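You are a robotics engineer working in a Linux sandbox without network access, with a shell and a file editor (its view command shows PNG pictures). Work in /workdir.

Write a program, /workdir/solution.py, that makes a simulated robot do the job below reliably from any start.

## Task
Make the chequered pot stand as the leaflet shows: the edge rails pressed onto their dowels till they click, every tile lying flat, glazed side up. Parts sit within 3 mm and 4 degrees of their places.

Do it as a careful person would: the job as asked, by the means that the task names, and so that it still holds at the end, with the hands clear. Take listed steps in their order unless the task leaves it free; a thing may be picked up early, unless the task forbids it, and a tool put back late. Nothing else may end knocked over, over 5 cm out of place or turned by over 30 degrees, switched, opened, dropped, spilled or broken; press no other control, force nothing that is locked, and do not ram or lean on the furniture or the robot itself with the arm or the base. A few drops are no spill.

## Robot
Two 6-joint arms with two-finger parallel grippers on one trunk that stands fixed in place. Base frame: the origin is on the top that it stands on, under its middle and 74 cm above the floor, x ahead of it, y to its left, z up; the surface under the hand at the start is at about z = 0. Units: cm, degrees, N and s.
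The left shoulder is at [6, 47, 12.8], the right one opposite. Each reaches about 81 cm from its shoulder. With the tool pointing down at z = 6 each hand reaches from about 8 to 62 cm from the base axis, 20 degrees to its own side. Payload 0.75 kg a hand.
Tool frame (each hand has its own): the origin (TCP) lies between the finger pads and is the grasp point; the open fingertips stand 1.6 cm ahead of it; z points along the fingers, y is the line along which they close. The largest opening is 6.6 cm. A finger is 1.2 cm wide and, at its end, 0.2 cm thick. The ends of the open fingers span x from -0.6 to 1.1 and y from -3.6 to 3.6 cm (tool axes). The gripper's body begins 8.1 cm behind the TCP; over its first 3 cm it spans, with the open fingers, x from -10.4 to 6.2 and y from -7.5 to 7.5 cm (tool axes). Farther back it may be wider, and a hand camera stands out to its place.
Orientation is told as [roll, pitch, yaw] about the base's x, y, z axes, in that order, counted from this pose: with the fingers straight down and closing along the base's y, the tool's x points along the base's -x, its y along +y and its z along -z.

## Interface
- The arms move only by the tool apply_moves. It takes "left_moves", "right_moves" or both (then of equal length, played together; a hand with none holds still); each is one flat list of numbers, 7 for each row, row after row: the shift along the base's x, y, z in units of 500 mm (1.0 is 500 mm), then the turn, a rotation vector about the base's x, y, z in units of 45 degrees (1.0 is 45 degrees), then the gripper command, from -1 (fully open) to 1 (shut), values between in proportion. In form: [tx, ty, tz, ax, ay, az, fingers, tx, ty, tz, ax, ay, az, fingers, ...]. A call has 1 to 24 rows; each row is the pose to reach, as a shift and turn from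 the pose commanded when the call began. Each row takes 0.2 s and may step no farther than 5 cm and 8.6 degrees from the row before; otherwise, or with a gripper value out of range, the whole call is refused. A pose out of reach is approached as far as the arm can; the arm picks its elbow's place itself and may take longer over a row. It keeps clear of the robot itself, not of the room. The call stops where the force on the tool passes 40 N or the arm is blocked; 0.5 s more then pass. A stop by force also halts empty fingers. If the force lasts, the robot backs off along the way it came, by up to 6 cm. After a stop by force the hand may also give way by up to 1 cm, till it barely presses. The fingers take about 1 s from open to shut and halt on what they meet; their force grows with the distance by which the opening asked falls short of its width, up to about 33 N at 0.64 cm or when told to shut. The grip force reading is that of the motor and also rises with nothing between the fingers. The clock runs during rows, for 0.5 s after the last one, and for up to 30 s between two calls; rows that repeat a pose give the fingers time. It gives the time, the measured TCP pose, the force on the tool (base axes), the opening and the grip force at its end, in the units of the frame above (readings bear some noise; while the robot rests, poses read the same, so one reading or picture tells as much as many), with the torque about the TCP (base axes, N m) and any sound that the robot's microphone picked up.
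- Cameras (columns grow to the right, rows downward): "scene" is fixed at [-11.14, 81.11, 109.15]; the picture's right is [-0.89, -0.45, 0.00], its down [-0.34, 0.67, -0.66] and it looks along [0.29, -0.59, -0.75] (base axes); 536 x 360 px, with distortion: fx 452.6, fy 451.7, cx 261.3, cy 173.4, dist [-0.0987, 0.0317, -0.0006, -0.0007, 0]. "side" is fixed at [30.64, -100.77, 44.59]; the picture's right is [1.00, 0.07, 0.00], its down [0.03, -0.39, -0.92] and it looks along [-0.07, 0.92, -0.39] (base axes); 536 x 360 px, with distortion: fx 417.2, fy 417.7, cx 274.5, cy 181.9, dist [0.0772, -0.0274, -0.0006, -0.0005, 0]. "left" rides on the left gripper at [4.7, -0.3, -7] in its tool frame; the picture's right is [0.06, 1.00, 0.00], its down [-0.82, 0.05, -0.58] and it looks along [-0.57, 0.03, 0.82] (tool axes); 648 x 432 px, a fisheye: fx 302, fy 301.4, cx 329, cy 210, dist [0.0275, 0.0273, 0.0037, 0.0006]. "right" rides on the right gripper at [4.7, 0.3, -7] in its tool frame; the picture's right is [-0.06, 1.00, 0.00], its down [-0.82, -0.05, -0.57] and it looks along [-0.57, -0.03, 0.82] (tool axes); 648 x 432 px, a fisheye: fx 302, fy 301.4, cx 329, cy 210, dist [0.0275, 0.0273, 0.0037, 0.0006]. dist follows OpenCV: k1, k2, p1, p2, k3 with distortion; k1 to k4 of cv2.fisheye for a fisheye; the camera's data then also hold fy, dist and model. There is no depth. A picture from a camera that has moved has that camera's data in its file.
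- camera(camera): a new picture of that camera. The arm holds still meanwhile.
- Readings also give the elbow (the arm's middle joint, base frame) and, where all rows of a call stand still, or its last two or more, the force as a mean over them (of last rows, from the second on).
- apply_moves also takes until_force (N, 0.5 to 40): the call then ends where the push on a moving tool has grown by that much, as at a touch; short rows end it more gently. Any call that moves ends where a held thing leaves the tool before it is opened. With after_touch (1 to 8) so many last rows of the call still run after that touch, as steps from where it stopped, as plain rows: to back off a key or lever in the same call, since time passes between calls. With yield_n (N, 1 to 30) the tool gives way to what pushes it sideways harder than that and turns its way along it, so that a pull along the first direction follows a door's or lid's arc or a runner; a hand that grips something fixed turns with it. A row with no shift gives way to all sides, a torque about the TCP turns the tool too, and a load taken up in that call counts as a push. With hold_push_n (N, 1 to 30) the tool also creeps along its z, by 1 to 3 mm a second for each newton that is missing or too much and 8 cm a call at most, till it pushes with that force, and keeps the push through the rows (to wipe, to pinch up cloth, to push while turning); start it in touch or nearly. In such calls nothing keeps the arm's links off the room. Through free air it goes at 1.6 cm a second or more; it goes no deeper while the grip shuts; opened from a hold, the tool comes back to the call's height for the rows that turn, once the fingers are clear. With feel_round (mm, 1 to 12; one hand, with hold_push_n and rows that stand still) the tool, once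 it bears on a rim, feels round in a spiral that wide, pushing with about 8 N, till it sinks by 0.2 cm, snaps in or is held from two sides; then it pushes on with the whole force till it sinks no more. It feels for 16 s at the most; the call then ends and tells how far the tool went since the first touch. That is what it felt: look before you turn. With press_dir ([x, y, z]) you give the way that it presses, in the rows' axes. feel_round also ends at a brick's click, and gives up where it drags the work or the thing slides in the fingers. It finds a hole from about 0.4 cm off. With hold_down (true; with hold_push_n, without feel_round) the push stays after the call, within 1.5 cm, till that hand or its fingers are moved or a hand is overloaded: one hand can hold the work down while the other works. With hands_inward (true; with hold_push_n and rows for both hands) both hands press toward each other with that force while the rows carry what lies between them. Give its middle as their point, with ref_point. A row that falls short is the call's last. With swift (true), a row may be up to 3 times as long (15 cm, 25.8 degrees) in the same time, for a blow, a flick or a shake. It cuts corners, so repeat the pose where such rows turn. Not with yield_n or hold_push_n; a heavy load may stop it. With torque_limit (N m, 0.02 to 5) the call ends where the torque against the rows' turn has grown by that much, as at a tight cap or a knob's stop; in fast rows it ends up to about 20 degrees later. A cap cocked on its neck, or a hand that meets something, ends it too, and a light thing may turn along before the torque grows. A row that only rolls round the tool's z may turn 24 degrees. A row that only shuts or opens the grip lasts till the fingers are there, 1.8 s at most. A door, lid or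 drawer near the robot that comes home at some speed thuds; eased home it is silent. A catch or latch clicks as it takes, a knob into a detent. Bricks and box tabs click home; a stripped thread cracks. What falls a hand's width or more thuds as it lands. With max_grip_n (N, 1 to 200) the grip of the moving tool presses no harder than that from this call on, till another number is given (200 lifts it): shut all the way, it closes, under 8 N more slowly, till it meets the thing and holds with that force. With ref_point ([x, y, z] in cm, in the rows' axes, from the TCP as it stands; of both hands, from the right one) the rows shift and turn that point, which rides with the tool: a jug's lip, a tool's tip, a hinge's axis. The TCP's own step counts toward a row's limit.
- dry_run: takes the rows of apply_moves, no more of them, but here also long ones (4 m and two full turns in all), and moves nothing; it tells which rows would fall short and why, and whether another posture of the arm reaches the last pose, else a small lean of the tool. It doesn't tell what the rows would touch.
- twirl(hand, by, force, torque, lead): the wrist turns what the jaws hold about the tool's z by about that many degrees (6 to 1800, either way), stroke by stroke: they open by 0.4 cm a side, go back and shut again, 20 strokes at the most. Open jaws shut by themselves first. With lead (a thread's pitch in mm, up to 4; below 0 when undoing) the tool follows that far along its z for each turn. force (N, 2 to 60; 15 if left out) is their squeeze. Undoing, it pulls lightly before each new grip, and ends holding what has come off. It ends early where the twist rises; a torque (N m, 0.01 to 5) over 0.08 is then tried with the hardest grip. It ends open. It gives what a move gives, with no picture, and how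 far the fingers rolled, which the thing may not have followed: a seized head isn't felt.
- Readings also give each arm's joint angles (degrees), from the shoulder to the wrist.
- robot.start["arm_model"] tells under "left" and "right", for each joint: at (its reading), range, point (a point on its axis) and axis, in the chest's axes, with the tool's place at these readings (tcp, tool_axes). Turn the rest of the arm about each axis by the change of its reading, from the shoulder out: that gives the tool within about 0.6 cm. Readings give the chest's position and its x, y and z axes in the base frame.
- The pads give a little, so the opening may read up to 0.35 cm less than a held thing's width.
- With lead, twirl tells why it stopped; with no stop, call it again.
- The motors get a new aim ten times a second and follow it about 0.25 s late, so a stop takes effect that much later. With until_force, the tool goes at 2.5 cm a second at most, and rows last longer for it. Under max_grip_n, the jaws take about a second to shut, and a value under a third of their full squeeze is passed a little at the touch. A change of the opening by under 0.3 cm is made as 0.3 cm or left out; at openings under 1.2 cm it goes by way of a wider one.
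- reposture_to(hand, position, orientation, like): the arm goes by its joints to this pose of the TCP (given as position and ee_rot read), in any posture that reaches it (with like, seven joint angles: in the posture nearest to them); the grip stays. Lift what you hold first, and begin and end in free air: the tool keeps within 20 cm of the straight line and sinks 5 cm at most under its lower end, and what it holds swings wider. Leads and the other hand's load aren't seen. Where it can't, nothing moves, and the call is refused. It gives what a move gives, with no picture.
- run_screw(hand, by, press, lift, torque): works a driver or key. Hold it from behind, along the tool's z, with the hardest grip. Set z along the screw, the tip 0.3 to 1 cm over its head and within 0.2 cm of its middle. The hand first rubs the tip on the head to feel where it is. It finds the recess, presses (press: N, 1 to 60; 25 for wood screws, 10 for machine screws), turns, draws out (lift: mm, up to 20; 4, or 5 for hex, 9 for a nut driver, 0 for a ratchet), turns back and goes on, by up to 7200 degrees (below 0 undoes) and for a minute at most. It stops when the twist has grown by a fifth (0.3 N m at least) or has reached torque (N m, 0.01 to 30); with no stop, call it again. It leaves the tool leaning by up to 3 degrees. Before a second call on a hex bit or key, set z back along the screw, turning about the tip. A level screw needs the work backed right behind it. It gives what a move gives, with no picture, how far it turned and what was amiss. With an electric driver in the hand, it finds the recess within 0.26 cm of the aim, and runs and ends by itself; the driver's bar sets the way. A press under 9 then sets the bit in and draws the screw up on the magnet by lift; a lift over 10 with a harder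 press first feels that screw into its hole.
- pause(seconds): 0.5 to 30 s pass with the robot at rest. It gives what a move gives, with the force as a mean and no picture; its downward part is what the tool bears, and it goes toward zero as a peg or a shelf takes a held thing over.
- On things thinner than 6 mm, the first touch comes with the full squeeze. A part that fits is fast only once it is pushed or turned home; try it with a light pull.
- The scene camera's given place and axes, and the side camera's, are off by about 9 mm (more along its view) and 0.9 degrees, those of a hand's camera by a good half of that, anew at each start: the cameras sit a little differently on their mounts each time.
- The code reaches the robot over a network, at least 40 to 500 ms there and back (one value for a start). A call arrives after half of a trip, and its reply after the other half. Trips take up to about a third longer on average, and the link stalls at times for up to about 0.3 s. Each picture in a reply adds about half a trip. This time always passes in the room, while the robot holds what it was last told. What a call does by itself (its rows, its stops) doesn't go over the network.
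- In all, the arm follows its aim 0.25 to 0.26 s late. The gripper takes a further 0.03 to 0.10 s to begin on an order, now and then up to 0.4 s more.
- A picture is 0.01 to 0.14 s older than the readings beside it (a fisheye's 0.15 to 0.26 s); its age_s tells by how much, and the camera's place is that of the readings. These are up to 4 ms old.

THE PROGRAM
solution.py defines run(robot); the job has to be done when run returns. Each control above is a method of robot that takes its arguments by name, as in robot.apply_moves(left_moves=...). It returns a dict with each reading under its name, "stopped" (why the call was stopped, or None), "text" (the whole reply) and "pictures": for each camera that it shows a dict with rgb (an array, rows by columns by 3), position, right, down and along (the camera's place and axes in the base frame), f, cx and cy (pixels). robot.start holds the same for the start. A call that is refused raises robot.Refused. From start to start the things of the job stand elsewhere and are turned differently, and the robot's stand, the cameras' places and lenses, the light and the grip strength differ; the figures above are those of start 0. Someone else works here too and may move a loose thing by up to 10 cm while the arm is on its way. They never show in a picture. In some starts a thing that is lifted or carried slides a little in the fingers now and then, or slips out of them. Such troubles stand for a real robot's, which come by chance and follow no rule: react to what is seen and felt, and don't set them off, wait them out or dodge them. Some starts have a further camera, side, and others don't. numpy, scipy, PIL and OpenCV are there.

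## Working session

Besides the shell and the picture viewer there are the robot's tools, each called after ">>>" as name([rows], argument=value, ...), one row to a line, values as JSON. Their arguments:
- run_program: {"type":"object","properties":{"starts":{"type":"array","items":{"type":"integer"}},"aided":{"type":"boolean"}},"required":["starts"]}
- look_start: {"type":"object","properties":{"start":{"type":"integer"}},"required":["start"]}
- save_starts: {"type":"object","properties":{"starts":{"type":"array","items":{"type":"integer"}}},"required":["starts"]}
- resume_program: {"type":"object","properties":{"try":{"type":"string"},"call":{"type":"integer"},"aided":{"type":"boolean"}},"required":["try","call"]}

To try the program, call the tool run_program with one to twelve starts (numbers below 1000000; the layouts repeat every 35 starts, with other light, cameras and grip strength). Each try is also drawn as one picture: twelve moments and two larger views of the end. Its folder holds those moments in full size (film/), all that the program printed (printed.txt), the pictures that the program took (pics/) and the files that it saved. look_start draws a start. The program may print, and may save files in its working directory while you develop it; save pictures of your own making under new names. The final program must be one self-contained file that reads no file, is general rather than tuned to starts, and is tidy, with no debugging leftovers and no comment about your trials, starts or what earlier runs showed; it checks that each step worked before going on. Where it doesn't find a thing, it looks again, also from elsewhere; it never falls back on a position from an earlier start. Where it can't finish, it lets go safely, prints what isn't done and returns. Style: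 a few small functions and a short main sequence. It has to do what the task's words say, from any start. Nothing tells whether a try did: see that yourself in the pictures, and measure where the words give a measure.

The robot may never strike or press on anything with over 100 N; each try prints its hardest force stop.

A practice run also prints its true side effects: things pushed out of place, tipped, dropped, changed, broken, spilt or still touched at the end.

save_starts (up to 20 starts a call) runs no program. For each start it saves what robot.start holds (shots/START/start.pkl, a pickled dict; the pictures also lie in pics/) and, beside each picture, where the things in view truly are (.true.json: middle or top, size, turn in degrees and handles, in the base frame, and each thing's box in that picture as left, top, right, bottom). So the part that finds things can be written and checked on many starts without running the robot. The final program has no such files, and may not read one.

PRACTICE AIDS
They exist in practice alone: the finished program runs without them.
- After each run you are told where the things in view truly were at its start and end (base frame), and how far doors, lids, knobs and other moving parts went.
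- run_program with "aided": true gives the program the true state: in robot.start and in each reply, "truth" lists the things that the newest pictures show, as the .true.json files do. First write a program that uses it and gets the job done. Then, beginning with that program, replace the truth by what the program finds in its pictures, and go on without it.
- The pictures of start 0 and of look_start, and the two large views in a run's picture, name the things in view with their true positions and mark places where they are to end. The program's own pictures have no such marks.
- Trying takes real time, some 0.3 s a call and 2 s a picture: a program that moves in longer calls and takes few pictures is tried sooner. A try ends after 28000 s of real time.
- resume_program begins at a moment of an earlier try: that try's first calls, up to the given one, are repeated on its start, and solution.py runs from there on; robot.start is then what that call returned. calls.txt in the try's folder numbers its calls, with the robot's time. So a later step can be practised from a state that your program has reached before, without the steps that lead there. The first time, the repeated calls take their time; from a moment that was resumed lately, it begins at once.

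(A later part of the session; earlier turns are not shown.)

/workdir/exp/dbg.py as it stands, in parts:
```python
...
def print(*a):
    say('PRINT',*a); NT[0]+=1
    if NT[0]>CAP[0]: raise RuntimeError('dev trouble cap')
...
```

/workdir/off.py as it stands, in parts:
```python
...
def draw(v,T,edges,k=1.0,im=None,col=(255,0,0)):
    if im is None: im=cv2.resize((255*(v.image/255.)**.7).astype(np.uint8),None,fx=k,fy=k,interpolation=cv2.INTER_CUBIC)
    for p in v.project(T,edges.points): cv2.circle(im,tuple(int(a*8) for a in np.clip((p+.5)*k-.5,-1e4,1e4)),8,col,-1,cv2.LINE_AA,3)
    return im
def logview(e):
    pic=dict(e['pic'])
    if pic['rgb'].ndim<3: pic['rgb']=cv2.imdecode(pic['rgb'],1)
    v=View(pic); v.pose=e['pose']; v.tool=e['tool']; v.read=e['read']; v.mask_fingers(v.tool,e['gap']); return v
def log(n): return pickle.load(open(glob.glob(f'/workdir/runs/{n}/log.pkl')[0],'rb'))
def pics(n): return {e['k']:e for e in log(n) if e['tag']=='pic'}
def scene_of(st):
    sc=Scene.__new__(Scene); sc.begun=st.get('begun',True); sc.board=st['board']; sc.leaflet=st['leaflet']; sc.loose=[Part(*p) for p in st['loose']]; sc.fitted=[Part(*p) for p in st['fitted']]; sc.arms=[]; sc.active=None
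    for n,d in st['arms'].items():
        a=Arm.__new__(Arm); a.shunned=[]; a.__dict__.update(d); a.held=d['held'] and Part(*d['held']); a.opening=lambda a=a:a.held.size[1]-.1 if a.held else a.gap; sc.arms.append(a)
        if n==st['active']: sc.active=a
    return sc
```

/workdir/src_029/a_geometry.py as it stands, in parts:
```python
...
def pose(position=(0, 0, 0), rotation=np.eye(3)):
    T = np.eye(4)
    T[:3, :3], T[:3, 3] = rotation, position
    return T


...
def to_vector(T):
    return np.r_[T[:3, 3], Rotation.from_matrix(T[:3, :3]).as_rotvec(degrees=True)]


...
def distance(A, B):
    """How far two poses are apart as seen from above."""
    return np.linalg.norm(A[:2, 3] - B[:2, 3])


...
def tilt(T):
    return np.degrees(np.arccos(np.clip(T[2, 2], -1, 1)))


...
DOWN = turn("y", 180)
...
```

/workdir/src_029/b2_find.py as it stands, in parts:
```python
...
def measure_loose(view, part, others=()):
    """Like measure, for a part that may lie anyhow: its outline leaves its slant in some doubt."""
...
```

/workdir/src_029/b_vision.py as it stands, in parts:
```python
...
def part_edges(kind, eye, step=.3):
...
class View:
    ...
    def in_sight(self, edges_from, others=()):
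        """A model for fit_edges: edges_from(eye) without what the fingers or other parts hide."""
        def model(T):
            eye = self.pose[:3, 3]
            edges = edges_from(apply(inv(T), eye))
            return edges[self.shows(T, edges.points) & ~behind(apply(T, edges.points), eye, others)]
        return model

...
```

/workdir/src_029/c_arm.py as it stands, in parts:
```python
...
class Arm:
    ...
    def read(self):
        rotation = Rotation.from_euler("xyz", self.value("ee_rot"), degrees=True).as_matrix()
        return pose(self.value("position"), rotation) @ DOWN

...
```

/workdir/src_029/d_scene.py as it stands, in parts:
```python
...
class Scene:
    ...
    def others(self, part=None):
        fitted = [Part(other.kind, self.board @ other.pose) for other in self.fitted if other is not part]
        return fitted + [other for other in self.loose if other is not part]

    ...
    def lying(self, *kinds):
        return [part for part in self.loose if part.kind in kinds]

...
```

>>> run_program(starts=[10,31,34,40,41,42,43,44,45,46,47,48], aided=true)

```text
start 10: the program ran to its end; ended at 991 s after 528 calls; force stops 0; side effects: none; picture: runs/029_start10/film.png
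truly, at the start (base frame, cm): blue tile middle [17.5, 19.4, 1.4], turned -81.0 degrees; green tile middle [33.0, 34.4, 1.8], turned 81.0 degrees; blue tile middle [24.0, -38.7, 1.8], turned 176.0 degrees; green tile middle [17.0, -5.8, 1.3], turned 29.0 degrees; blue tile middle [35.9, 24.6, 1.8], turned -92.0 degrees; green tile middle [34.9, -49.3, 1.8], turned 28.0 degrees; blue tile middle [32.5, -37.5, 1.8], turned -87.0 degrees; green tile middle [16.6, 12.1, 1.2], turned -91.0 degrees; blue tile middle [31.2, 18.1, 1.8], turned 95.0 degrees; green tile middle [36.8, -26.9, 1.8], turned 95.0 degrees; blue tile middle [21.9, -25.3, 1.8], turned -80.0 degrees; green tile middle [3.2, 22.8, 0.6], turned -161.0 degrees; long edge rail middle [41.5, 22.8, 1.8], turned -90.0 degrees; long edge rail middle [47.0, 22.8, 1.8], turned -90.0 degrees; short edge rail middle [41.5, -37.0, 1.8], turned 0.0 degrees; short edge rail middle [47.0, -37.0, 1.8], turned 0.0 degrees
truly, at the end (base frame, cm): blue tile middle [31.5, 2.9, 3.4], turned -90.0 degrees; green tile middle [31.5, -2.3, 3.4], turned 0.0 degrees; blue tile middle [41.9, -7.5, 3.4], turned 90.0 degrees; green tile middle [31.5, -12.7, 3.4], turned 0.0 degrees; blue tile middle [41.9, 2.9, 3.4], turned -180.0 degrees; green tile middle [36.7, -7.5, 3.4], turned 91.0 degrees; blue tile middle [36.7, -12.8, 3.4], turned -90.0 degrees; green tile middle [41.8, -2.3, 3.4], turned 0.0 degrees; blue tile middle [36.6, -2.3, 3.4], turned 90.0 degrees; green tile middle [41.9, -12.7, 3.4], turned 90.0 degrees; blue tile middle [31.5, -7.5, 3.4], turned -90.0 degrees; green tile middle [36.6, 2.9, 3.4], turned -180.0 degrees; long edge rail middle [45.6, -4.9, 3.4], turned -90.0 degrees; long edge rail middle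 [27.8, -5.0, 3.4], turned -90.0 degrees; short edge rail middle [36.6, 6.6, 3.4], turned 90.0 degrees; short edge rail middle [36.7, -16.4, 3.4], turned 90.0 degrees

start 31: the program ran to its end; ended at 1127 s after 532 calls; force stops 0; side effects: none; picture: runs/029_start31/film.png
truly, at the start (base frame, cm): blue tile middle [20.7, 38.4, 1.8], turned 151.0 degrees; green tile middle [33.2, 44.4, 1.8], turned 106.0 degrees; blue tile middle [24.5, -30.6, 1.8], turned -55.0 degrees; green tile middle [8.6, -18.5, 0.6], turned 13.0 degrees; blue tile middle [32.5, 33.5, 1.8], turned -88.0 degrees; green tile middle [40.6, -41.2, 1.5], turned 21.0 degrees; blue tile middle [32.1, -41.1, 1.4], turned 179.0 degrees; green tile middle [24.4, 22.2, 1.8], turned -83.0 degrees; blue tile middle [36.4, 26.0, 1.8], turned 92.0 degrees; green tile middle [32.5, -19.5, 1.8], turned -92.0 degrees; blue tile middle [21.7, -4.6, 1.8], turned 52.0 degrees; green tile middle [17.5, 25.8, 1.3], turned 88.0 degrees; long edge rail middle [41.5, 32.8, 1.8], turned -90.0 degrees; long edge rail middle [47.0, 32.8, 1.8], turned -90.0 degrees; short edge rail middle [41.5, -27.0, 1.8], turned 0.0 degrees; short edge rail middle [47.0, -27.0, 1.8], turned 0.0 degrees
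truly, at the end (base frame, cm): blue tile middle [41.7, 13.1, 3.4], turned -179.0 degrees; green tile middle [31.4, 7.6, 3.4], turned 91.0 degrees; blue tile middle [36.9, -2.7, 3.4], turned 1.0 degrees; green tile middle [36.7, 2.5, 3.4], turned 1.0 degrees; blue tile middle [36.6, 7.7, 3.4], turned -89.0 degrees; green tile middle [42.0, -2.6, 3.4], turned 91.0 degrees; blue tile middle [41.9, 2.6, 3.4], turned -89.0 degrees; green tile middle [41.8, 7.8, 3.4], turned -89.0 degrees; blue tile middle [31.3, 12.8, 3.4], turned 91.0 degrees; green tile middle [31.6, -2.8, 3.4], turned -88.0 degrees; blue tile middle [31.5, 2.4, 3.4], turned 91.0 degrees; green tile middle [36.5, 12.9, 3.4], turned 91.0 degrees; long edge rail middle [45.6, 5.3, 3.4], turned -89.0 degrees; long edge rail middle [27.8, 4.9, 3.4], turned -89.0 degrees; short edge rail middle [36.4, 16.6, 3.4], turned 91.0 degrees; short edge rail middle [36.9, -6.4, 3.4], turned 91.0 degrees

start 34: the program ran to its end; ended at 981 s after 531 calls; force stops 0; side effects: none; picture: runs/029_start34/film.png
truly, at the start (base frame, cm): blue tile middle [11.6, 30.5, 0.6], turned -75.0 degrees; green tile middle [35.6, 42.2, 1.8], turned -59.0 degrees; blue tile middle [25.4, -23.6, 1.8], turned -58.0 degrees; green tile middle [14.3, 6.3, 0.6], turned 146.0 degrees; blue tile middle [33.7, 32.5, 1.8], turned -102.0 degrees; green tile middle [40.9, -39.1, 1.8], turned 95.0 degrees; blue tile middle [32.5, -27.5, 1.8], turned -87.0 degrees; green tile middle [25.1, 22.9, 1.8], turned 90.0 degrees; blue tile middle [32.5, 25.5, 1.8], turned -91.0 degrees; green tile middle [32.5, -19.5, 1.8], turned -92.0 degrees; blue tile middle [28.3, -39.8, 1.8], turned 50.0 degrees; green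 tile middle [17.5, 18.0, 1.4], turned 29.0 degrees; long edge rail middle [41.5, 32.8, 1.8], turned -90.0 degrees; long edge rail middle [47.0, 32.8, 1.8], turned -90.0 degrees; short edge rail middle [41.5, -27.0, 1.8], turned 0.0 degrees; short edge rail middle [47.0, -27.0, 1.8], turned 0.0 degrees
truly, at the end (base frame, cm): blue tile middle [36.9, 7.6, 3.4], turned 0.0 degrees; green tile middle [37.0, 2.4, 3.4], turned -180.0 degrees; blue tile middle [31.7, 2.4, 3.4], turned 0.0 degrees; green tile middle [36.9, 12.8, 3.4], turned -180.0 degrees; blue tile middle [42.1, 12.7, 3.4], turned -90.0 degrees; green tile middle [31.7, -2.9, 3.4], turned -180.0 degrees; blue tile middle [37.0, -2.9, 3.4], turned 0.0 degrees; green tile middle [31.7, 7.5, 3.4], turned 90.0 degrees; blue tile middle [31.7, 12.7, 3.4], turned -90.0 degrees; green tile middle [42.1, -2.8, 3.4], turned -90.0 degrees; blue tile middle [42.1, 2.4, 3.4], turned 0.0 degrees; green tile middle [42.1, 7.6, 3.4], turned -180.0 degrees; long edge rail middle [45.8, 5.0, 3.4], turned -90.0 degrees; long edge rail middle [28.0, 4.9, 3.4], turned -90.0 degrees; short edge rail middle [36.9, 16.5, 3.4], turned 90.0 degrees; short edge rail middle [37.0, -6.5, 3.4], turned 90.0 degrees

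start 40: the program ran to its end; ended at 1013 s after 564 calls; force stops 0; side effects: none; picture: runs/029_start40/film.png
truly, at the start (base frame, cm): blue tile middle [18.6, 29.6, 1.7], turned 137.0 degrees; green tile middle [33.2, 37.2, 1.5], turned -26.0 degrees; blue tile middle [21.6, -25.7, 1.8], turned -162.0 degrees; green tile middle [22.2, -42.3, 1.8], turned 35.0 degrees; blue tile middle [35.6, 29.1, 1.8], turned -165.0 degrees; green tile middle [34.2, -49.9, 1.8], turned -77.0 degrees; blue tile middle [35.4, -38.2, 1.8], turned 41.0 degrees; green tile middle [21.7, -0.7, 1.8], turned -7.0 degrees; blue tile middle [31.0, 13.4, 1.8], turned 86.0 degrees; green tile middle [33.8, -27.4, 1.8], turned -74.0 degrees; blue tile middle [10.4, -25.7, 0.6], turned 62.0 degrees; green tile middle [20.2, 8.1, 1.8], turned 65.0 degrees; long edge rail middle [41.5, 22.8, 1.8], turned -90.0 degrees; long edge rail middle [47.0, 22.8, 1.8], turned -90.0 degrees; short edge rail middle [41.5, -37.0, 1.8], turned 0.0 degrees; short edge rail middle [47.0, -37.0, 1.8], turned 0.0 degrees
truly, at the end (base frame, cm): blue tile middle [41.8, -7.8, 3.4], turned -90.0 degrees; green tile middle [36.7, 2.8, 3.4], turned -90.0 degrees; blue tile middle [36.7, -2.4, 3.4], turned -90.0 degrees; green tile middle [41.9, -2.5, 3.4], turned 180.0 degrees; blue tile middle [42.0, 2.7, 3.4], turned 180.0 degrees; green tile middle [31.4, -12.9, 3.4], turned 0.0 degrees; blue tile middle [31.5, -7.6, 3.4], turned 90.0 degrees; green tile middle [41.8, -12.9, 3.4], turned 0.0 degrees; blue tile middle [31.6, 2.8, 3.4], turned 90.0 degrees; green tile middle [36.6, -7.7, 3.4], turned -90.0 degrees; blue tile middle [36.6, -12.9, 3.4], turned 0.0 degrees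; green tile middle [31.5, -2.5, 3.4], turned 90.0 degrees; long edge rail middle [45.6, -5.2, 3.4], turned -90.0 degrees; long edge rail middle [27.8, -5.0, 3.4], turned -90.0 degrees; short edge rail middle [36.8, 6.4, 3.4], turned 90.0 degrees; short edge rail middle [36.6, -16.6, 3.4], turned 90.0 degrees

start 41: the program ran to its end; ended at 895 s after 478 calls; force stops 0; side effects: none; picture: runs/029_start41/film.png
truly, at the start (base frame, cm): blue tile middle [21.3, 6.5, 1.8], turned 173.0 degrees; green tile middle [34.9, 35.6, 1.8], turned -46.0 degrees; blue tile middle [12.1, -17.0, 0.6], turned -67.0 degrees; green tile middle [12.9, -31.7, 0.6], turned -13.0 degrees; blue tile middle [31.3, 24.6, 1.8], turned 90.0 degrees; green tile middle [36.8, -51.3, 1.4], turned 116.0 degrees; blue tile middle [34.7, -39.7, 1.8], turned -160.0 degrees; green tile middle [8.2, 24.0, 0.6], turned -3.0 degrees; blue tile middle [32.5, 15.5, 1.8], turned -91.0 degrees; green tile middle [32.5, -29.5, 1.8], turned -92.0 degrees; blue tile middle [22.6, -22.8, 1.8], turned 174.0 degrees; green tile middle [11.8, 13.7, 0.6], turned -177.0 degrees; long edge rail middle [41.5, 22.8, 1.8], turned -90.0 degrees; long edge rail middle [47.0, 22.8, 1.8], turned -90.0 degrees; short edge rail middle [41.5, -37.0, 1.8], turned 0.0 degrees; short edge rail middle [47.0, -37.0, 1.8], turned 0.0 degrees
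truly, at the end (base frame, cm): blue tile middle [31.6, 3.2, 3.4], turned -180.0 degrees; green tile middle [36.8, 3.2, 3.4], turned -90.0 degrees; blue tile middle [31.6, -7.3, 3.4], turned -90.0 degrees; green tile middle [36.8, -7.2, 3.4], turned -89.0 degrees; blue tile middle [42.0, 3.2, 3.4], turned 0.0 degrees; green tile middle [31.7, -12.5, 3.4], turned -179.0 degrees; blue tile middle [42.1, -7.2, 3.4], turned -90.0 degrees; green tile middle [31.6, -2.0, 3.4], turned 0.0 degrees; blue tile middle [36.8, -2.0, 3.4], turned -90.0 degrees; green tile middle [42.1, -12.4, 3.4], turned -90.0 degrees; blue tile middle [36.9, -12.4, 3.4], turned -180.0 degrees; green tile middle [42.0, -1.9, 3.4], turned -89.0 degrees; long edge rail middle [27.9, -4.7, 3.4], turned -90.0 degrees; long edge rail middle [45.7, -4.5, 3.4], turned -90.0 degrees; short edge rail middle [36.7, 6.9, 3.4], turned 90.0 degrees; short edge rail middle [36.9, -16.1, 3.4], turned 90.0 degrees

start 42: the program ran to its end; ended at 1145 s after 518 calls; force stops 0; side effects: none; picture: runs/029_start42/film.png
truly, at the start (base frame, cm): blue tile middle [18.5, 33.7, 1.7], turned 137.0 degrees; green tile middle [34.8, 42.5, 1.8], turned -34.0 degrees; blue tile middle [16.3, -13.1, 1.2], turned 109.0 degrees; green tile middle [15.0, -22.5, 0.6], turned 6.0 degrees; blue tile middle [32.5, 33.5, 1.8], turned -87.0 degrees; green tile middle [32.5, -35.5, 1.8], turned -89.0 degrees; blue tile middle [35.2, -26.6, 1.8], turned 77.0 degrees; green tile middle [25.0, 43.5, 1.8], turned -155.0 degrees; blue tile middle [32.5, 25.5, 1.8], turned -91.0 degrees; green tile middle [32.5, -19.5, 1.8], turned -92.0 degrees; blue tile middle [20.6, -40.5, 1.7], turned -108.0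 degrees; green tile middle [20.9, 15.7, 1.8], turned -125.0 degrees; long edge rail middle [41.5, 32.8, 1.8], turned -90.0 degrees; long edge rail middle [47.0, 32.8, 1.8], turned -90.0 degrees; short edge rail middle [41.5, -27.0, 1.8], turned 0.0 degrees; short edge rail middle [47.0, -27.0, 1.8], turned 0.0 degrees
truly, at the end (base frame, cm): blue tile middle [31.6, 13.2, 3.4], turned 178.0 degrees; green tile middle [31.5, 8.0, 3.4], turned -92.0 degrees; blue tile middle [31.4, 2.8, 3.4], turned -1.0 degrees; green tile middle [41.6, -2.7, 3.4], turned -2.0 degrees; blue tile middle [36.7, 7.9, 3.4], turned -92.0 degrees; green tile middle [31.2, -2.4, 3.4], turned -91.0 degrees; blue tile middle [41.7, 2.5, 3.4], turned 88.0 degrees; green tile middle [36.9, 13.0, 3.4], turned 179.0 degrees; blue tile middle [42.1, 13.0, 3.4], turned -92.0 degrees; green tile middle [36.6, 2.7, 3.4], turned -92.0 degrees; blue tile middle [36.4, -2.6, 3.4], turned 88.0 degrees; green tile middle [41.9, 7.8, 3.4], turned 178.0 degrees; long edge rail middle [45.5, 5.0, 3.4], turned -92.0 degrees; long edge rail middle [27.7, 5.5, 3.4], turned -92.0 degrees; short edge rail middle [36.9, 16.8, 3.4], turned 88.0 degrees; short edge rail middle [36.3, -6.2, 3.4], turned 88.0 degrees

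start 43: the program ran to its end; ended at 989 s after 535 calls; force stops 0; side effects: none; picture: runs/029_start43/film.png
truly, at the start (base frame, cm): blue tile middle [17.0, 33.6, 1.3], turned 66.0 degrees; green tile middle [35.5, 32.1, 1.8], turned 177.0 degrees; blue tile middle [27.8, -37.6, 1.8], turned 146.0 degrees; green tile middle [23.4, -49.4, 1.8], turned 83.0 degrees; blue tile middle [32.5, 23.5, 1.8], turned -88.0 degrees; green tile middle [34.9, -49.8, 1.8], turned -120.0 degrees; blue tile middle [35.4, -41.1, 1.8], turned -173.0 degrees; green tile middle [22.4, 1.5, 1.8], turned 108.0 degrees; blue tile middle [32.5, 15.5, 1.8], turned -91.0 degrees; green tile middle [32.5, -29.5, 1.8], turned -92.0 degrees; blue tile middle [11.4, -25.3, 0.6], turned -160.0 degrees; green tile middle [25.6, 37.4, 1.4], turned -176.0 degrees; long edge rail middle [41.5, 22.8, 1.8], turned -90.0 degrees; long edge rail middle [47.0, 22.8, 1.8], turned -90.0 degrees; short edge rail middle [41.5, -37.0, 1.8], turned 0.0 degrees; short edge rail middle [47.0, -37.0, 1.8], turned 0.0 degrees
truly, at the end (base frame, cm): blue tile middle [41.8, 3.0, 3.4], turned -180.0 degrees; green tile middle [31.4, -2.3, 3.4], turned 90.0 degrees; blue tile middle [41.8, -7.5, 3.4], turned -90.0 degrees; green tile middle [36.6, -7.5, 3.4], turned 90.0 degrees; blue tile middle [36.5, -2.3, 3.4], turned -180.0 degrees; green tile middle [41.8, -2.3, 3.4], turned 0.0 degrees; blue tile middle [31.4, -7.5, 3.4], turned -90.0 degrees; green tile middle [41.8, -12.6, 3.4], turned 90.0 degrees; blue tile middle [31.4, 3.0, 3.4], turned -90.0 degrees; green tile middle [31.4, -12.7, 3.4], turned -90.0 degrees; blue tile middle [36.6, -12.7, 3.4], turned -180.0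 degrees; green tile middle [36.6, 2.9, 3.4], turned 90.0 degrees; long edge rail middle [45.5, -4.9, 3.4], turned -90.0 degrees; long edge rail middle [27.7, -4.9, 3.4], turned -90.0 degrees; short edge rail middle [36.6, 6.6, 3.4], turned 90.0 degrees; short edge rail middle [36.6, -16.4, 3.4], turned 90.0 degrees

start 44: the program ran to its end; ended at 1166 s after 539 calls; force stops 0; side effects: none; picture: runs/029_start44/film.png
truly, at the start (base frame, cm): blue tile middle [16.2, 19.6, 1.2], turned -36.0 degrees; green tile middle [35.4, 35.7, 1.8], turned -8.0 degrees; blue tile middle [21.3, -10.3, 1.8], turned 73.0 degrees; green tile middle [21.2, -21.0, 1.8], turned -74.0 degrees; blue tile middle [34.5, 23.8, 1.8], turned -16.0 degrees; green tile middle [32.5, -41.0, 1.8], turned 177.0 degrees; blue tile middle [42.1, -50.4, 1.7], turned 9.0 degrees; green tile middle [16.5, 9.8, 1.3], turned 66.0 degrees; blue tile middle [32.5, 15.5, 1.8], turned -91.0 degrees; green tile middle [32.5, -29.5, 1.8], turned -92.0 degrees; blue tile middle [25.2, -34.2, 1.8], turned 30.0 degrees; green tile middle [17.3, 32.3, 1.3], turned 177.0 degrees; long edge rail middle [41.5, 22.8, 1.8], turned -90.0 degrees; long edge rail middle [47.0, 22.8, 1.8], turned -90.0 degrees; short edge rail middle [41.5, -37.0, 1.8], turned 0.0 degrees; short edge rail middle [47.0, -37.0, 1.8], turned 0.0 degrees
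truly, at the end (base frame, cm): blue tile middle [41.6, 2.3, 3.4], turned 1.0 degrees; green tile middle [31.3, -3.1, 3.4], turned -89.0 degrees; blue tile middle [41.8, -8.1, 3.4], turned 1.0 degrees; green tile middle [31.5, -13.5, 3.4], turned -89.0 degrees; blue tile middle [31.2, 2.2, 3.4], turned 1.0 degrees; green tile middle [36.6, -8.1, 3.4], turned -179.0 degrees; blue tile middle [31.4, -8.3, 3.4], turned 91.0 degrees; green tile middle [41.7, -2.9, 3.4], turned 1.0 degrees; blue tile middle [36.5, -3.0, 3.4], turned -89.0 degrees; green tile middle [41.9, -13.2, 3.4], turned -89.0 degrees; blue tile middle [36.8, -13.3, 3.4], turned 91.0 degrees; green tile middle [36.4, 2.2, 3.4], turned 91.0 degrees; long edge rail middle [45.4, -5.4, 3.4], turned -89.0 degrees; long edge rail middle [27.6, -5.7, 3.4], turned -89.0 degrees; short edge rail middle [36.3, 5.9, 3.4], turned 91.0 degrees; short edge rail middle [36.8, -17.1, 3.4], turned 91.0 degrees

start 45: the program ran to its end; ended at 1135 s after 512 calls; force stops 1, the hardest at 48 N; side effects: none; picture: runs/029_start45/film.png
truly, at the start (base frame, cm): blue tile middle [17.5, 19.4, 1.4], turned -81.0 degrees; green tile middle [33.0, 34.4, 1.8], turned 81.0 degrees; blue tile middle [24.0, -38.7, 1.8], turned 176.0 degrees; green tile middle [17.0, -5.8, 1.3], turned 29.0 degrees; blue tile middle [35.9, 24.6, 1.8], turned -92.0 degrees; green tile middle [34.9, -49.3, 1.8], turned 28.0 degrees; blue tile middle [32.5, -37.5, 1.8], turned -87.0 degrees; green tile middle [16.6, 12.1, 1.2], turned -91.0 degrees; blue tile middle [31.2, 18.1, 1.8], turned 95.0 degrees; green tile middle [36.8, -26.9, 1.8], turned 95.0 degrees; blue tile middle [21.9, -25.3, 1.8],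 turned -80.0 degrees; green tile middle [3.2, 22.8, 0.6], turned -161.0 degrees; long edge rail middle [41.5, 22.8, 1.8], turned -90.0 degrees; long edge rail middle [47.0, 22.8, 1.8], turned -90.0 degrees; short edge rail middle [41.5, -37.0, 1.8], turned 0.0 degrees; short edge rail middle [47.0, -37.0, 1.8], turned 0.0 degrees
truly, at the end (base frame, cm): blue tile middle [31.3, 3.2, 3.4], turned 1.0 degrees; green tile middle [31.4, -2.0, 3.4], turned 0.0 degrees; blue tile middle [41.8, -7.1, 3.4], turned -90.0 degrees; green tile middle [31.5, -12.4, 3.4], turned 1.0 degrees; blue tile middle [41.8, 3.3, 3.4], turned -179.0 degrees; green tile middle [36.6, -7.2, 3.4], turned 90.0 degrees; blue tile middle [31.4, -7.3, 3.4], turned -89.0 degrees; green tile middle [36.5, 3.2, 3.4], turned 0.0 degrees; blue tile middle [36.5, -1.9, 3.4], turned 91.0 degrees; green tile middle [41.8, -12.3, 3.4], turned 90.0 degrees; blue tile middle [36.6, -12.4, 3.4], turned -89.0 degrees; green tile middle [41.8, -1.9, 3.4], turned -90.0 degrees; long edge rail middle [45.5, -4.5, 3.4], turned -89.0 degrees; long edge rail middle [27.7, -4.7, 3.4], turned -90.0 degrees; short edge rail middle [36.5, 6.9, 3.4], turned 91.0 degrees; short edge rail middle [36.7, -16.1, 3.4], turned 90.0 degrees

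start 46: the program ran to its end; ended at 1046 s after 546 calls; force stops 0; side effects: none; picture: runs/029_start46/film.png
truly, at the start (base frame, cm): blue tile middle [23.2, 16.6, 1.8], turned 90.0 degrees; green tile middle [32.3, 34.7, 1.8], turned 133.0 degrees; blue tile middle [18.7, -3.2, 1.7], turned -26.0 degrees; green tile middle [16.1, -20.2, 1.2], turned -134.0 degrees; blue tile middle [32.7, 27.2, 1.8], turned 10.0 degrees; green tile middle [38.5, -49.9, 1.8], turned 69.0 degrees; blue tile middle [35.3, -38.1, 1.8], turned -106.0 degrees; green tile middle [18.7, 6.9, 1.7], turned -67.0 degrees; blue tile middle [35.8, 16.4, 1.8], turned -177.0 degrees; green tile middle [32.5, -29.5, 1.8], turned -92.0 degrees; blue tile middle [22.1, -32.3, 1.8], turned -72.0 degrees; green tile middle [12.5, 25.2, 0.6], turned 12.0 degrees; long edge rail middle [41.5, 22.8, 1.8], turned -90.0 degrees; long edge rail middle [47.0, 22.8, 1.8], turned -90.0 degrees; short edge rail middle [41.5, -37.0, 1.8], turned 0.0 degrees; short edge rail middle [47.0, -37.0, 1.8], turned 0.0 degrees
truly, at the end (base frame, cm): blue tile middle [42.0, 3.2, 3.4], turned 91.0 degrees; green tile middle [36.7, 3.1, 3.4], turned 91.0 degrees; blue tile middle [31.6, -7.4, 3.4], turned -89.0 degrees; green tile middle [31.7, -12.6, 3.4], turned -179.0 degrees; blue tile middle [36.8, -2.2, 3.4], turned 1.0 degrees; green tile middle [42.1, -12.5, 3.4], turned 91.0 degrees; blue tile middle [42.1, -7.3, 3.4], turned 1.0 degrees; green tile middle [36.8, -7.3, 3.4], turned -89.0 degrees; blue tile middle [31.6, 3.0, 3.4], turned -180.0 degrees; green tile middle [42.0, -2.1, 3.4], turned 1.0 degrees; blue tile middle [36.9, -12.5, 3.4], turned -89.0 degrees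; green tile middle [31.6, -2.1, 3.4], turned 1.0 degrees; long edge rail middle [45.7, -4.6, 3.4], turned -89.0 degrees; long edge rail middle [27.9, -4.8, 3.4], turned -89.0 degrees; short edge rail middle [36.7, 6.8, 3.4], turned 91.0 degrees; short edge rail middle [37.0, -16.2, 3.4], turned 91.0 degrees

start 47: the program ran to its end; ended at 1053 s after 533 calls; force stops 0; side effects: none; picture: runs/029_start47/film.png
truly, at the start (base frame, cm): blue tile middle [20.6, 20.7, 1.8], turned 82.0 degrees; green tile middle [32.5, 41.5, 1.8], turned -86.0 degrees; blue tile middle [19.2, -18.1, 1.8], turned 154.0 degrees; green tile middle [15.7, -28.5, 0.6], turned 103.0 degrees; blue tile middle [32.5, 33.5, 1.8], turned -87.0 degrees; green tile middle [36.1, -39.2, 1.8], turned 106.0 degrees; blue tile middle [32.7, -31.9, 1.8], turned -159.0 degrees; green tile middle [12.0, 9.1, 0.6], turned 122.0 degrees; blue tile middle [32.5, 25.5, 1.8], turned -91.0 degrees; green tile middle [32.5, -19.5, 1.8], turned -92.0 degrees; blue tile middle [22.0, -7.4, 1.8], turned 68.0 degrees; green tile middle [22.4, 45.2, 1.8], turned -46.0 degrees; long edge rail middle [41.5, 32.8, 1.8], turned -90.0 degrees; long edge rail middle [47.0, 32.8, 1.8], turned -90.0 degrees; short edge rail middle [41.5, -27.0, 1.8], turned 0.0 degrees; short edge rail middle [47.0, -27.0, 1.8], turned 0.0 degrees
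truly, at the end (base frame, cm): blue tile middle [42.1, 12.9, 3.4], turned 90.0 degrees; green tile middle [42.1, 7.6, 3.4], turned 180.0 degrees; blue tile middle [36.8, -2.8, 3.4], turned 180.0 degrees; green tile middle [31.6, -2.7, 3.4], turned 90.0 degrees; blue tile middle [31.6, 13.0, 3.4], turned -90.0 degrees; green tile middle [41.9, -2.7, 3.4], turned 180.0 degrees; blue tile middle [31.6, 2.5, 3.4], turned -90.0 degrees; green tile middle [31.6, 7.7, 3.4], turned 180.0 degrees; blue tile middle [36.8, 7.7, 3.4], turned -90.0 degrees; green tile middle [36.8, 2.5, 3.4], turned -91.0 degrees; blue tile middle [42.0, 2.5, 3.4], turned 90.0 degrees; green tile middle [36.8, 12.9, 3.4], turned -90.0 degrees; long edge rail middle [45.7, 5.0, 3.4], turned -90.0 degrees; long edge rail middle [27.9, 5.2, 3.4], turned -90.0 degrees; short edge rail middle [36.9, 16.6, 3.4], turned 90.0 degrees; short edge rail middle [36.7, -6.4, 3.4], turned 90.0 degrees

start 48: the program ran to its end; ended at 981 s after 543 calls; force stops 0; side effects: none; picture: runs/029_start48/film.png
truly, at the start (base frame, cm): blue tile middle [19.4, 9.9, 1.8], turned 150.0 degrees; green tile middle [34.2, 45.1, 1.8], turned 97.0 degrees; blue tile middle [17.8, -5.5, 1.4], turned -94.0 degrees; green tile middle [21.5, -27.5, 1.8], turned -124.0 degrees; blue tile middle [32.5, 33.5, 1.8], turned -88.0 degrees; green tile middle [38.2, -40.7, 1.6], turned 63.0 degrees; blue tile middle [35.2, -27.7, 1.8], turned 60.0 degrees; green tile middle [19.2, 25.3, 1.8], turned 96.0 degrees; blue tile middle [32.5, 25.5, 1.8], turned -91.0 degrees; green tile middle [32.5, -19.5, 1.8], turned -92.0 degrees; blue tile middle [16.6, -15.2, 1.2], turned -165.0 degrees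; green tile middle [21.7, 43.2, 1.8], turned 101.0 degrees; long edge rail middle [41.5, 32.8, 1.8], turned -90.0 degrees; long edge rail middle [47.0, 32.8, 1.8], turned -90.0 degrees; short edge rail middle [41.5, -27.0, 1.8], turned 0.0 degrees; short edge rail middle [47.0, -27.0, 1.8], turned 0.0 degrees
truly, at the end (base frame, cm): blue tile middle [41.9, 12.8, 3.4], turned -180.0 degrees; green tile middle [41.8, 7.5, 3.4], turned 0.0 degrees; blue tile middle [36.6, 7.6, 3.4], turned -90.0 degrees; green tile middle [41.9, -2.8, 3.4], turned -90.0 degrees; blue tile middle [31.4, 12.8, 3.4], turned -90.0 degrees; green tile middle [31.4, -2.9, 3.4], turned 90.0 degrees; blue tile middle [36.7, -2.9, 3.4], turned 90.0 degrees; green tile middle [36.7, 12.7, 3.4], turned 90.0 degrees; blue tile middle [41.9, 2.3, 3.4], turned -180.0 degrees; green tile middle [36.7, 2.4, 3.4], turned -90.0 degrees; blue tile middle [31.5, 2.3, 3.4], turned 90.0 degrees; green tile middle [31.4, 7.5, 3.4], turned 90.0 degrees; long edge rail middle [45.6, 5.0, 3.4], turned -90.0 degrees; long edge rail middle [27.8, 4.9, 3.4], turned -90.0 degrees; short edge rail middle [36.6, 16.4, 3.4], turned 90.0 degrees; short edge rail middle [36.7, -6.6, 3.4], turned 90.0 degrees
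```

```bash
cd /workdir; for s in 10 31 34 40 41 42 43 44 45 46 47 48; do echo == $s; grep -E 'PRINT|!!|NUDGED|sink False|Trace|STUDY|TURN|END' runs/029_start$s/out.txt | grep -v '!! snap' | cut -c1-200; done; ls runs/029_start44 runs/029_start44/film
```

```text
== 10
[243 465.0]    !! None stopped in row 5 (right hand): the held thing left the tool; the commanded pose is now the measured one
[243 465.0] PRINT Setback: stopped in row 5 (right hand): the held thing left the tool; the commanded pose is now the measured one.
[374 709.7] PRINT Setback: the fingers missed the green tile.
[527 990.5] PRINT All rails have clicked and all tiles lie flat.
[527 990.5] END cpu 32
== 31
[251 540.8] PRINT Setback: the blue tile isn't where it was.
[532 1126.3] PRINT All rails have clicked and all tiles lie flat.
[532 1126.3] END cpu 34
== 34
[531 980.9] PRINT All rails have clicked and all tiles lie flat.
[531 980.9] END cpu 33
== 40
[210 397.9]    !! None stopped in row 5 (left hand): the held thing left the tool; the commanded pose is now the measured one
[210 397.9] PRINT Setback: stopped in row 5 (left hand): the held thing left the tool; the commanded pose is now the measured one.
[331 623.5]    !! None stopped in row 5 (left hand): the held thing left the tool; the commanded pose is now the measured one
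[331 623.5] PRINT Setback: stopped in row 5 (left hand): the held thing left the tool; the commanded pose is now the measured one.
[414 768.9]    !! None stopped in row 8 (right hand): the held thing left the tool; the commanded pose is now the measured one
[414 768.9] PRINT Setback: stopped in row 8 (right hand): the held thing left the tool; the commanded pose is now the measured one.
[493 897.8]    !! None stopped in row 5 (right hand): the held thing left the tool; the commanded pose is now the measured one
[493 897.8] PRINT Setback: stopped in row 5 (right hand): the held thing left the tool; the commanded pose is now the measured one.
[534 970.5]   NUDGED
[564 1013.4] PRINT All rails have clicked and all tiles lie flat.
[564 1013.4] END cpu 38
== 41
[478 895.0] PRINT All rails have clicked and all tiles lie flat.
[478 895.0] END cpu 31
== 42
[518 1144.4] PRINT All rails have clicked and all tiles lie flat.
[518 1144.4] END cpu 33
== 43
[311 581.8]    !! None stopped in row 5 (right hand): the held thing left the tool; the commanded pose is now the measured one
[311 581.8] PRINT Setback: stopped in row 5 (right hand): the held thing left the tool; the commanded pose is now the measured one.
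[427 792.4]    !! None stopped in row 5 (right hand): the held thing left the tool; the commanded pose is now the measured one
[427 792.4] PRINT Setback: stopped in row 5 (right hand): the held thing left the tool; the commanded pose is now the measured one.
[535 989.0] PRINT All rails have clicked and all tiles lie flat.
[535 989.0] END cpu 32
== 44
[218 471.2] PRINT Setback: the blue tile isn't where it was.
[539 1165.4] PRINT All rails have clicked and all tiles lie flat.
[539 1165.4] END cpu 34
== 45
[425 949.9]    !! None stopped in row 1 (left hand): the force on the tool passed its limit at 48 N (the readings are from after the stop); the commanded pose is now the mea
[425 949.9] PRINT Setback: stopped in row 1 (left hand): the force on the tool passed its limit at 48 N (the readings are from after the stop); the commanded pose is now the measured one.
[512 1135.2] PRINT All rails have clicked and all tiles lie flat.
[512 1135.2] END cpu 34
== 46
[545 1045.6] PRINT All rails have clicked and all tiles lie flat.
[545 1045.6] END cpu 33
== 47
[154 321.8] PRINT Setback: the short rail isn't where it was.
[340 681.3]    !! None stopped in row 6 (right hand): the held thing left the tool; the commanded pose is now the measured one
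[340 681.3] PRINT Setback: stopped in row 6 (right hand): the held thing left the tool; the commanded pose is now the measured one.
[533 1052.8] PRINT All rails have clicked and all tiles lie flat.
[533 1052.8] END cpu 38
== 48
[476 868.0]    !! None stopped in row 5 (left hand): the held thing left the tool; the commanded pose is now the measured one
[476 868.0] PRINT Setback: stopped in row 5 (left hand): the held thing left the tool; the commanded pose is now the measured one.
[488 891.2]    !! None stopped in row 5 (left hand): the held thing left the tool; the commanded pose is now the measured one
[488 891.2] PRINT Setback: stopped in row 5 (left hand): the held thing left the tool; the commanded pose is now the measured one.
[543 981.2] PRINT All rails have clicked and all tiles lie flat.
[543 981.2] END cpu 35
runs/029_start44:
calls.txt
film
film.png
log.pkl
out.txt
pics
printed.txt
solution.py

runs/029_start44/film:
00_0s.png
01_39s.png
02_86s.png
03_137s.png
04_196s.png
05_276s.png
06_387s.png
07_537s.png
08_743s.png
09_869s.png
10_1014s.png
11_1166s.png
```

View /workdir/runs/029_start44/film.png

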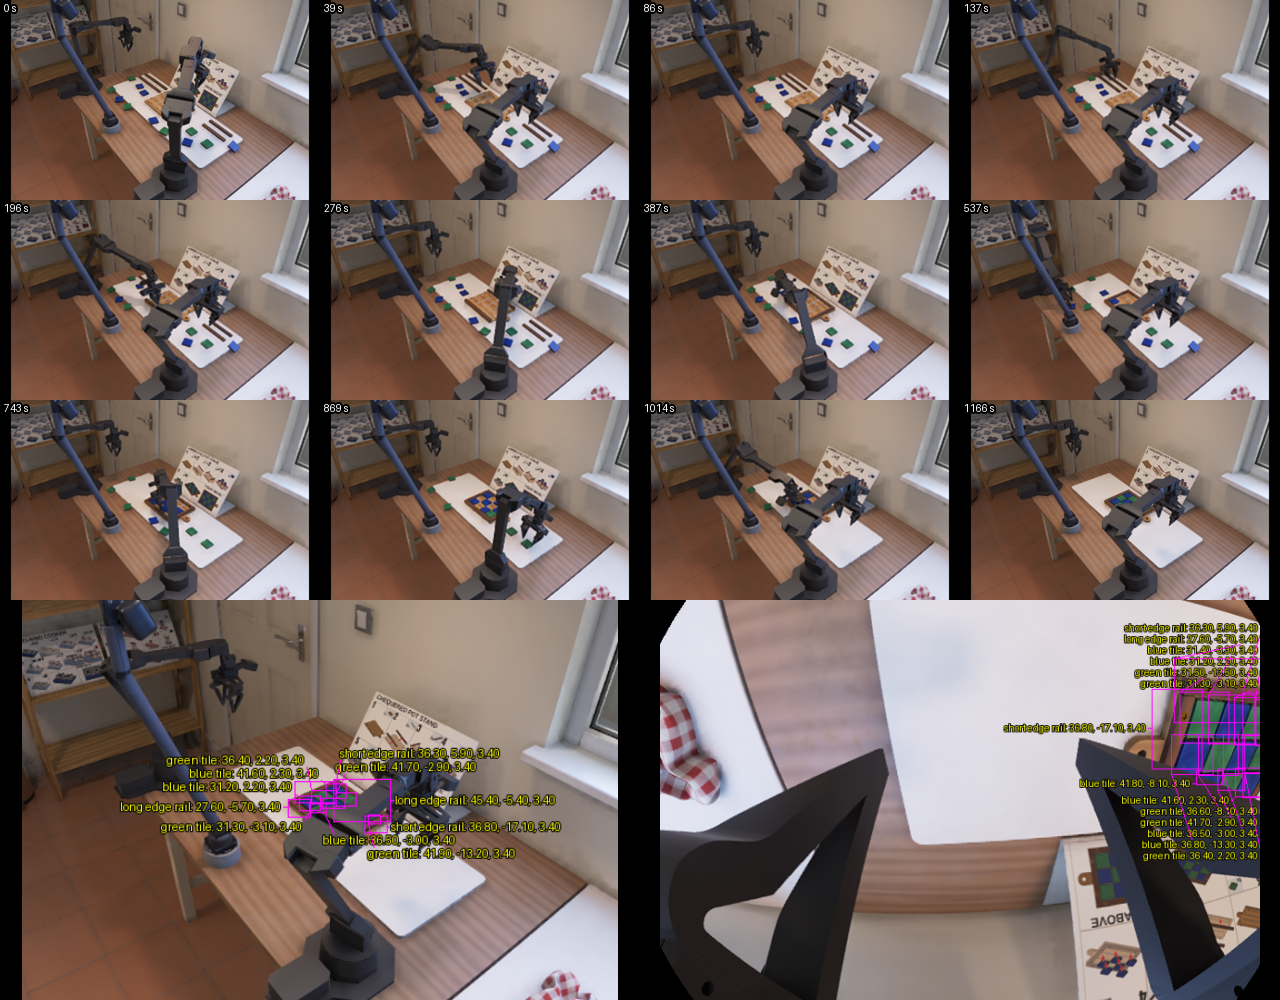

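```bash
cd /workdir; awk -F'[][ ]' '$2>=395 && $2<=450' runs/029_start45/out.txt | cut -c1-200; echo; awk -F'[][ ]' '$2>=360 && $2<=395' runs/029_start10/out.txt | cut -c1-200; echo;  awk -F'[][ ]' '$2>=148 && $2<=175' runs/029_start47/out.txt | cut -c1-200; python3 - <<'E'
exec(open('/workdir/off.py').read())
for e in log('029_start45'):
    if 414<=e['call']<=428 and e['tag']=='play':
        n=e['n']; print(e['call'],e['where'],e['rows'],to_vector(e['tool']@DOWN),e['reply'][n+'_force'],e['reply'][n+'_opening'],e['reply'][n+'_joint angles'])
E
```

```text
[402 896.5]   held pic 101 tilt was 0 [ 0.03  0.01  0.02  0.36 -0.16  0.04] bite 0.62 4.69
[407 909.5]   held changed pic 103 [0.   0.   0.03 0.01 1.13 0.11]
[409 916.9]   lined [ 0.02 -0.    0.    0.01  0.12  0.05]
[410 918.2]   sink True steps 1 depth 0.22 [ 0.01  0.03 -0.2 ] [ 0.4 -0.6  2. ]
[415 924.2]   inspect pic 104 [ 0.02 -0.04  0.    0.01 -0.01  0.35] truth green [31.4, -2.0, 3.4] yaw 0.0 tilt 0
[415 924.2] JOB left green [16.82 11.68  1.12] tilt 10 -> [0.  7.8] lean 20 x 0.9
[425 949.9]    !! None stopped in row 1 (left hand): the force on the tool passed its limit at 48 N (the readings are from after the stop); the commanded pose is now the mea
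[425 949.9] PRINT Setback: stopped in row 1 (left hand): the force on the tool passed its limit at 48 N (the readings are from after the stop); the commanded pose is now the measured one.
[430 960.0]  look_round left [15. 11. 45.] {'green': 2}
[430 960.0] JOB left green [16.63 11.77  0.45] tilt 5 -> [0.  7.8] lean 14 x 0.7
[442 989.2]   held pic 111 tilt was 4 [ 0.06  0.02 -0.12  0.63  4.25  0.05] bite 0.44 4.69
[449 1009.2]   lined [ 0.04  0.04  0.04  0.03 -0.29 -0.01]
[450 1010.5]   sink True steps 1 depth 0.28 [-0.19  0.07 -0.46] [-5.6  9.5 -0.1]

[364 686.8]   inspect pic 89 [-0.02  0.02 -0.   -0.   -0.09  0.21] truth green [31.4, -2.5, 3.4] yaw 1.0 tilt 0
[364 686.8] JOB left green [16.6  11.76  0.73] tilt 8 -> [0.  7.8] lean 20 x 0.9
[374 709.7] PRINT Setback: the fingers missed the green tile.
[378 718.1]  look_round left [17. 11. 45.] {'green': 5}
[378 718.1] JOB left green [ 3.18 22.24  0.63] tilt 1 -> [0.  7.8] lean 20 x 0.9
[388 739.1]   held pic 95 tilt was 1 [ 0.04  0.    0.09 -0.2  -0.09 -0.17] bite 0.7 4.69
[393 750.9]   held changed pic 97 [ 0.01 -0.    0.01 -0.09  1.89  0.29]

[151 315.1]    !! snap 
[152 316.8]   pressed 0 3 [-5.6, -9.8, 18.4]
[152 316.8] JOB right short [ 41.36 -27.25   1.64] tilt 0 -> None lean 20 x 0.9
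[154 321.8] PRINT Setback: the short rail isn't where it was.
[157 327.1]  look_round right [ 42. -28.  45.] {'blue': 6, 'green': 6, 'short': 1}
[157 327.1] JOB right short [ 46.2  -31.2    1.51] tilt 0 -> None lean 14 x 0.7
[167 348.6]   held pic 42 tilt was 0 [ 0.04 -0.01 -0.3   0.28 -0.66 -0.  ] bite 0.39 1.72
[174 366.1] JOB left short [31.67  4.88  3.85] tilt 0 -> [ 0.  11.5] lean 14 x 0.7
414 back_off 2 [  30.46   -2.58    9.58   30.03   -0.58 -176.96] [-3.1, 9.3, -2.5] 6.55 [71.5, 37.4, 0.0, 61.8, -22.2, 73.5, -104.6]
416 pick_up 21 [ 16.47  11.04   7.57  22.68   7.6  -87.27] [2.0, -8.4, 0.2] 6.16 [81.8, 20.5, 0.0, 94.8, -15.7, 81.6, -3.7]
418 pick_up 10 [ 16.34  11.09   5.5   13.15  13.81 -88.31] [0.7, -0.7, 4.3] 6.16 [77.4, 21.6, 0.0, 96.3, -7.0, 77.7, -11.0]
419 pick_up 9 [ 16.27  11.12   3.64  14.    14.87 -88.85] [1.0, -1.5, 4.0] 6.16 [77.6, 24.0, 0.0, 96.7, -7.1, 76.1, -11.2]
421 pick_up>settle 9 [ 16.4   10.91   2.77  14.49  13.52 -88.47] [2.3, -7.6, 19.7] 6.16 [77.9, 24.8, 0.0, 97.3, -8.0, 74.1, -10.1]
422 pick_up>settle 12 [ 16.4   11.1    2.81  14.48  13.98 -88.52] [1.1, -2.1, 22.7] 6.16 [77.8, 24.7, 0.0, 97.4, -7.9, 74.4, -10.3]
423 pick_up>settle 10 [ 16.38  10.99   2.78  14.46  13.86 -88.24] [0.1, -1.5, 30.6] 6.16 [77.8, 24.8, 0.0, 97.3, -7.8, 74.3, -10.0]
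424 pick_up 1 [ 16.45  10.89   2.77  13.94  13.55 -89.3 ] [1.9, -1.4, 23.5] 0.0 [77.7, 24.6, 0.0, 97.5, -7.8, 73.7, -11.1]
425 pick_up 1 [ 14.53  10.79   2.85  12.85  15.07 -89.27] [1.6, -6.4, 5.4] 4.94 [79.5, 24.4, 0.0, 97.7, -5.6, 74.4, -10.2]
426 recover 2 [ 14.25  10.6    3.63  11.94  14.42 -89.75] [0.0, -5.9, -4.0] 6.23 [79.8, 23.3, 0.0, 97.7, -5.3, 74.5, -10.5]
427 recover 2 [ 14.36  10.41   4.73  11.05  12.94 -89.96] [0.6, 0.1, -5.8] 6.23 [79.7, 21.6, 0.0, 97.6, -5.3, 74.7, -10.6]
```

```bash
cd /workdir; cat > /tmp/u6.py <<'E'
exec(open('/workdir/off.py').read())
ims=[]
for n,lo,hi in (('029_start45',415,423),('029_start10',364,374)):
  last=None
  for k,e in pics(n).items():
    if not lo<e['call']<=hi: continue
    v=logview(e); sc=scene_of(e['scene']); part=min(sc.lying('green'),key=lambda p:distance(p.pose,v.tool))
    T,sh=measure_loose(v,part,sc.others(part))
    t=min(e['truth'],key=lambda t:np.linalg.norm(T[:3,3]-t['centre']))
    print(n,k,'prior',part.pose[:3,3],part.pose[:3,2],'fit',T[:3,3],T[:3,2],round(tilt(T)),round(sh,2),t['centre'],t['tilt'])
    ims.append(draw(v,T,v.in_sight(lambda eye:part_edges('green',eye))(T)))
cv2.imwrite('/workdir/v/a.png',np.vstack([np.hstack(ims[i:i+2]) for i in (0,2)])[...,::-1])
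for e in log('029_start10'):
    if 364<=e['call']<=375 and e['tag']=='play':
        n=e['n']; print(e['call'],e['where'],e['rows'],to_vector(e['tool']@DOWN),e['reply'][n+'_force'],e['reply'][n+'_opening'])
E
python3 /tmp/u6.py
```

```text
029_start45 105 prior [16.82 11.68  1.12] [-0.17 -0.    0.98] fit [16.24 11.89  0.48] [0.01 0.02 1.  ] 1 1.0 [16.4, 12.1, 0.6] 0
029_start45 106 prior [16.24 11.89  0.48] [0.01 0.02 1.  ] fit [16.26 11.91  0.46] [-0.    0.03  1.  ] 1 1.0 [16.4, 12.1, 0.6] 0
029_start10 90 prior [16.6  11.76  0.73] [-0.14  0.01  0.99] fit [16.2  11.69  0.44] [0.01 0.02 1.  ] 2 1.0 [16.4, 12.1, 0.6] 0
029_start10 91 prior [16.2  11.69  0.44] [0.01 0.02 1.  ] fit [16.21 11.76  0.47] [-0.01  0.01  1.  ] 1 1.0 [16.4, 12.1, 0.6] 0
365 pick_up 20 [ 16.32  10.65   7.64  22.36   9.59 -87.62] [1.4, -6.6, 1.7] 6.19
367 pick_up 10 [ 16.21  10.89   4.72  14.03  15.   -89.04] [-0.4, 0.9, 2.3] 6.19
368 pick_up 10 [ 16.28  10.99   3.58  13.88  14.83 -89.31] [1.5, -1.4, 3.7] 6.19
370 pick_up>settle 9 [ 16.44  10.77   2.68  15.69  13.84 -88.6 ] [1.4, -3.1, 17.1] 6.22
371 pick_up>settle 12 [ 16.34  10.63   2.69  15.62  14.21 -88.76] [1.1, -2.3, 19.6] 6.22
372 pick_up>settle 12 [ 16.41  10.83   2.69  15.56  13.95 -88.87] [1.0, -4.0, 25.8] 6.22
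373 pick_up 1 [ 15.64  10.67   2.74  14.61  14.41 -89.92] [-1.9, -2.1, 24.8] 0.0
374 pick_up 1 [ 16.88  10.9    2.77  15.5   13.61 -89.96] [5.6, 3.1, 25.4] 6.09
375 recover 4 [ 16.04  10.54   3.86  13.63  12.09 -89.77] [2.9, -10.9, -3.5] 6.22
```

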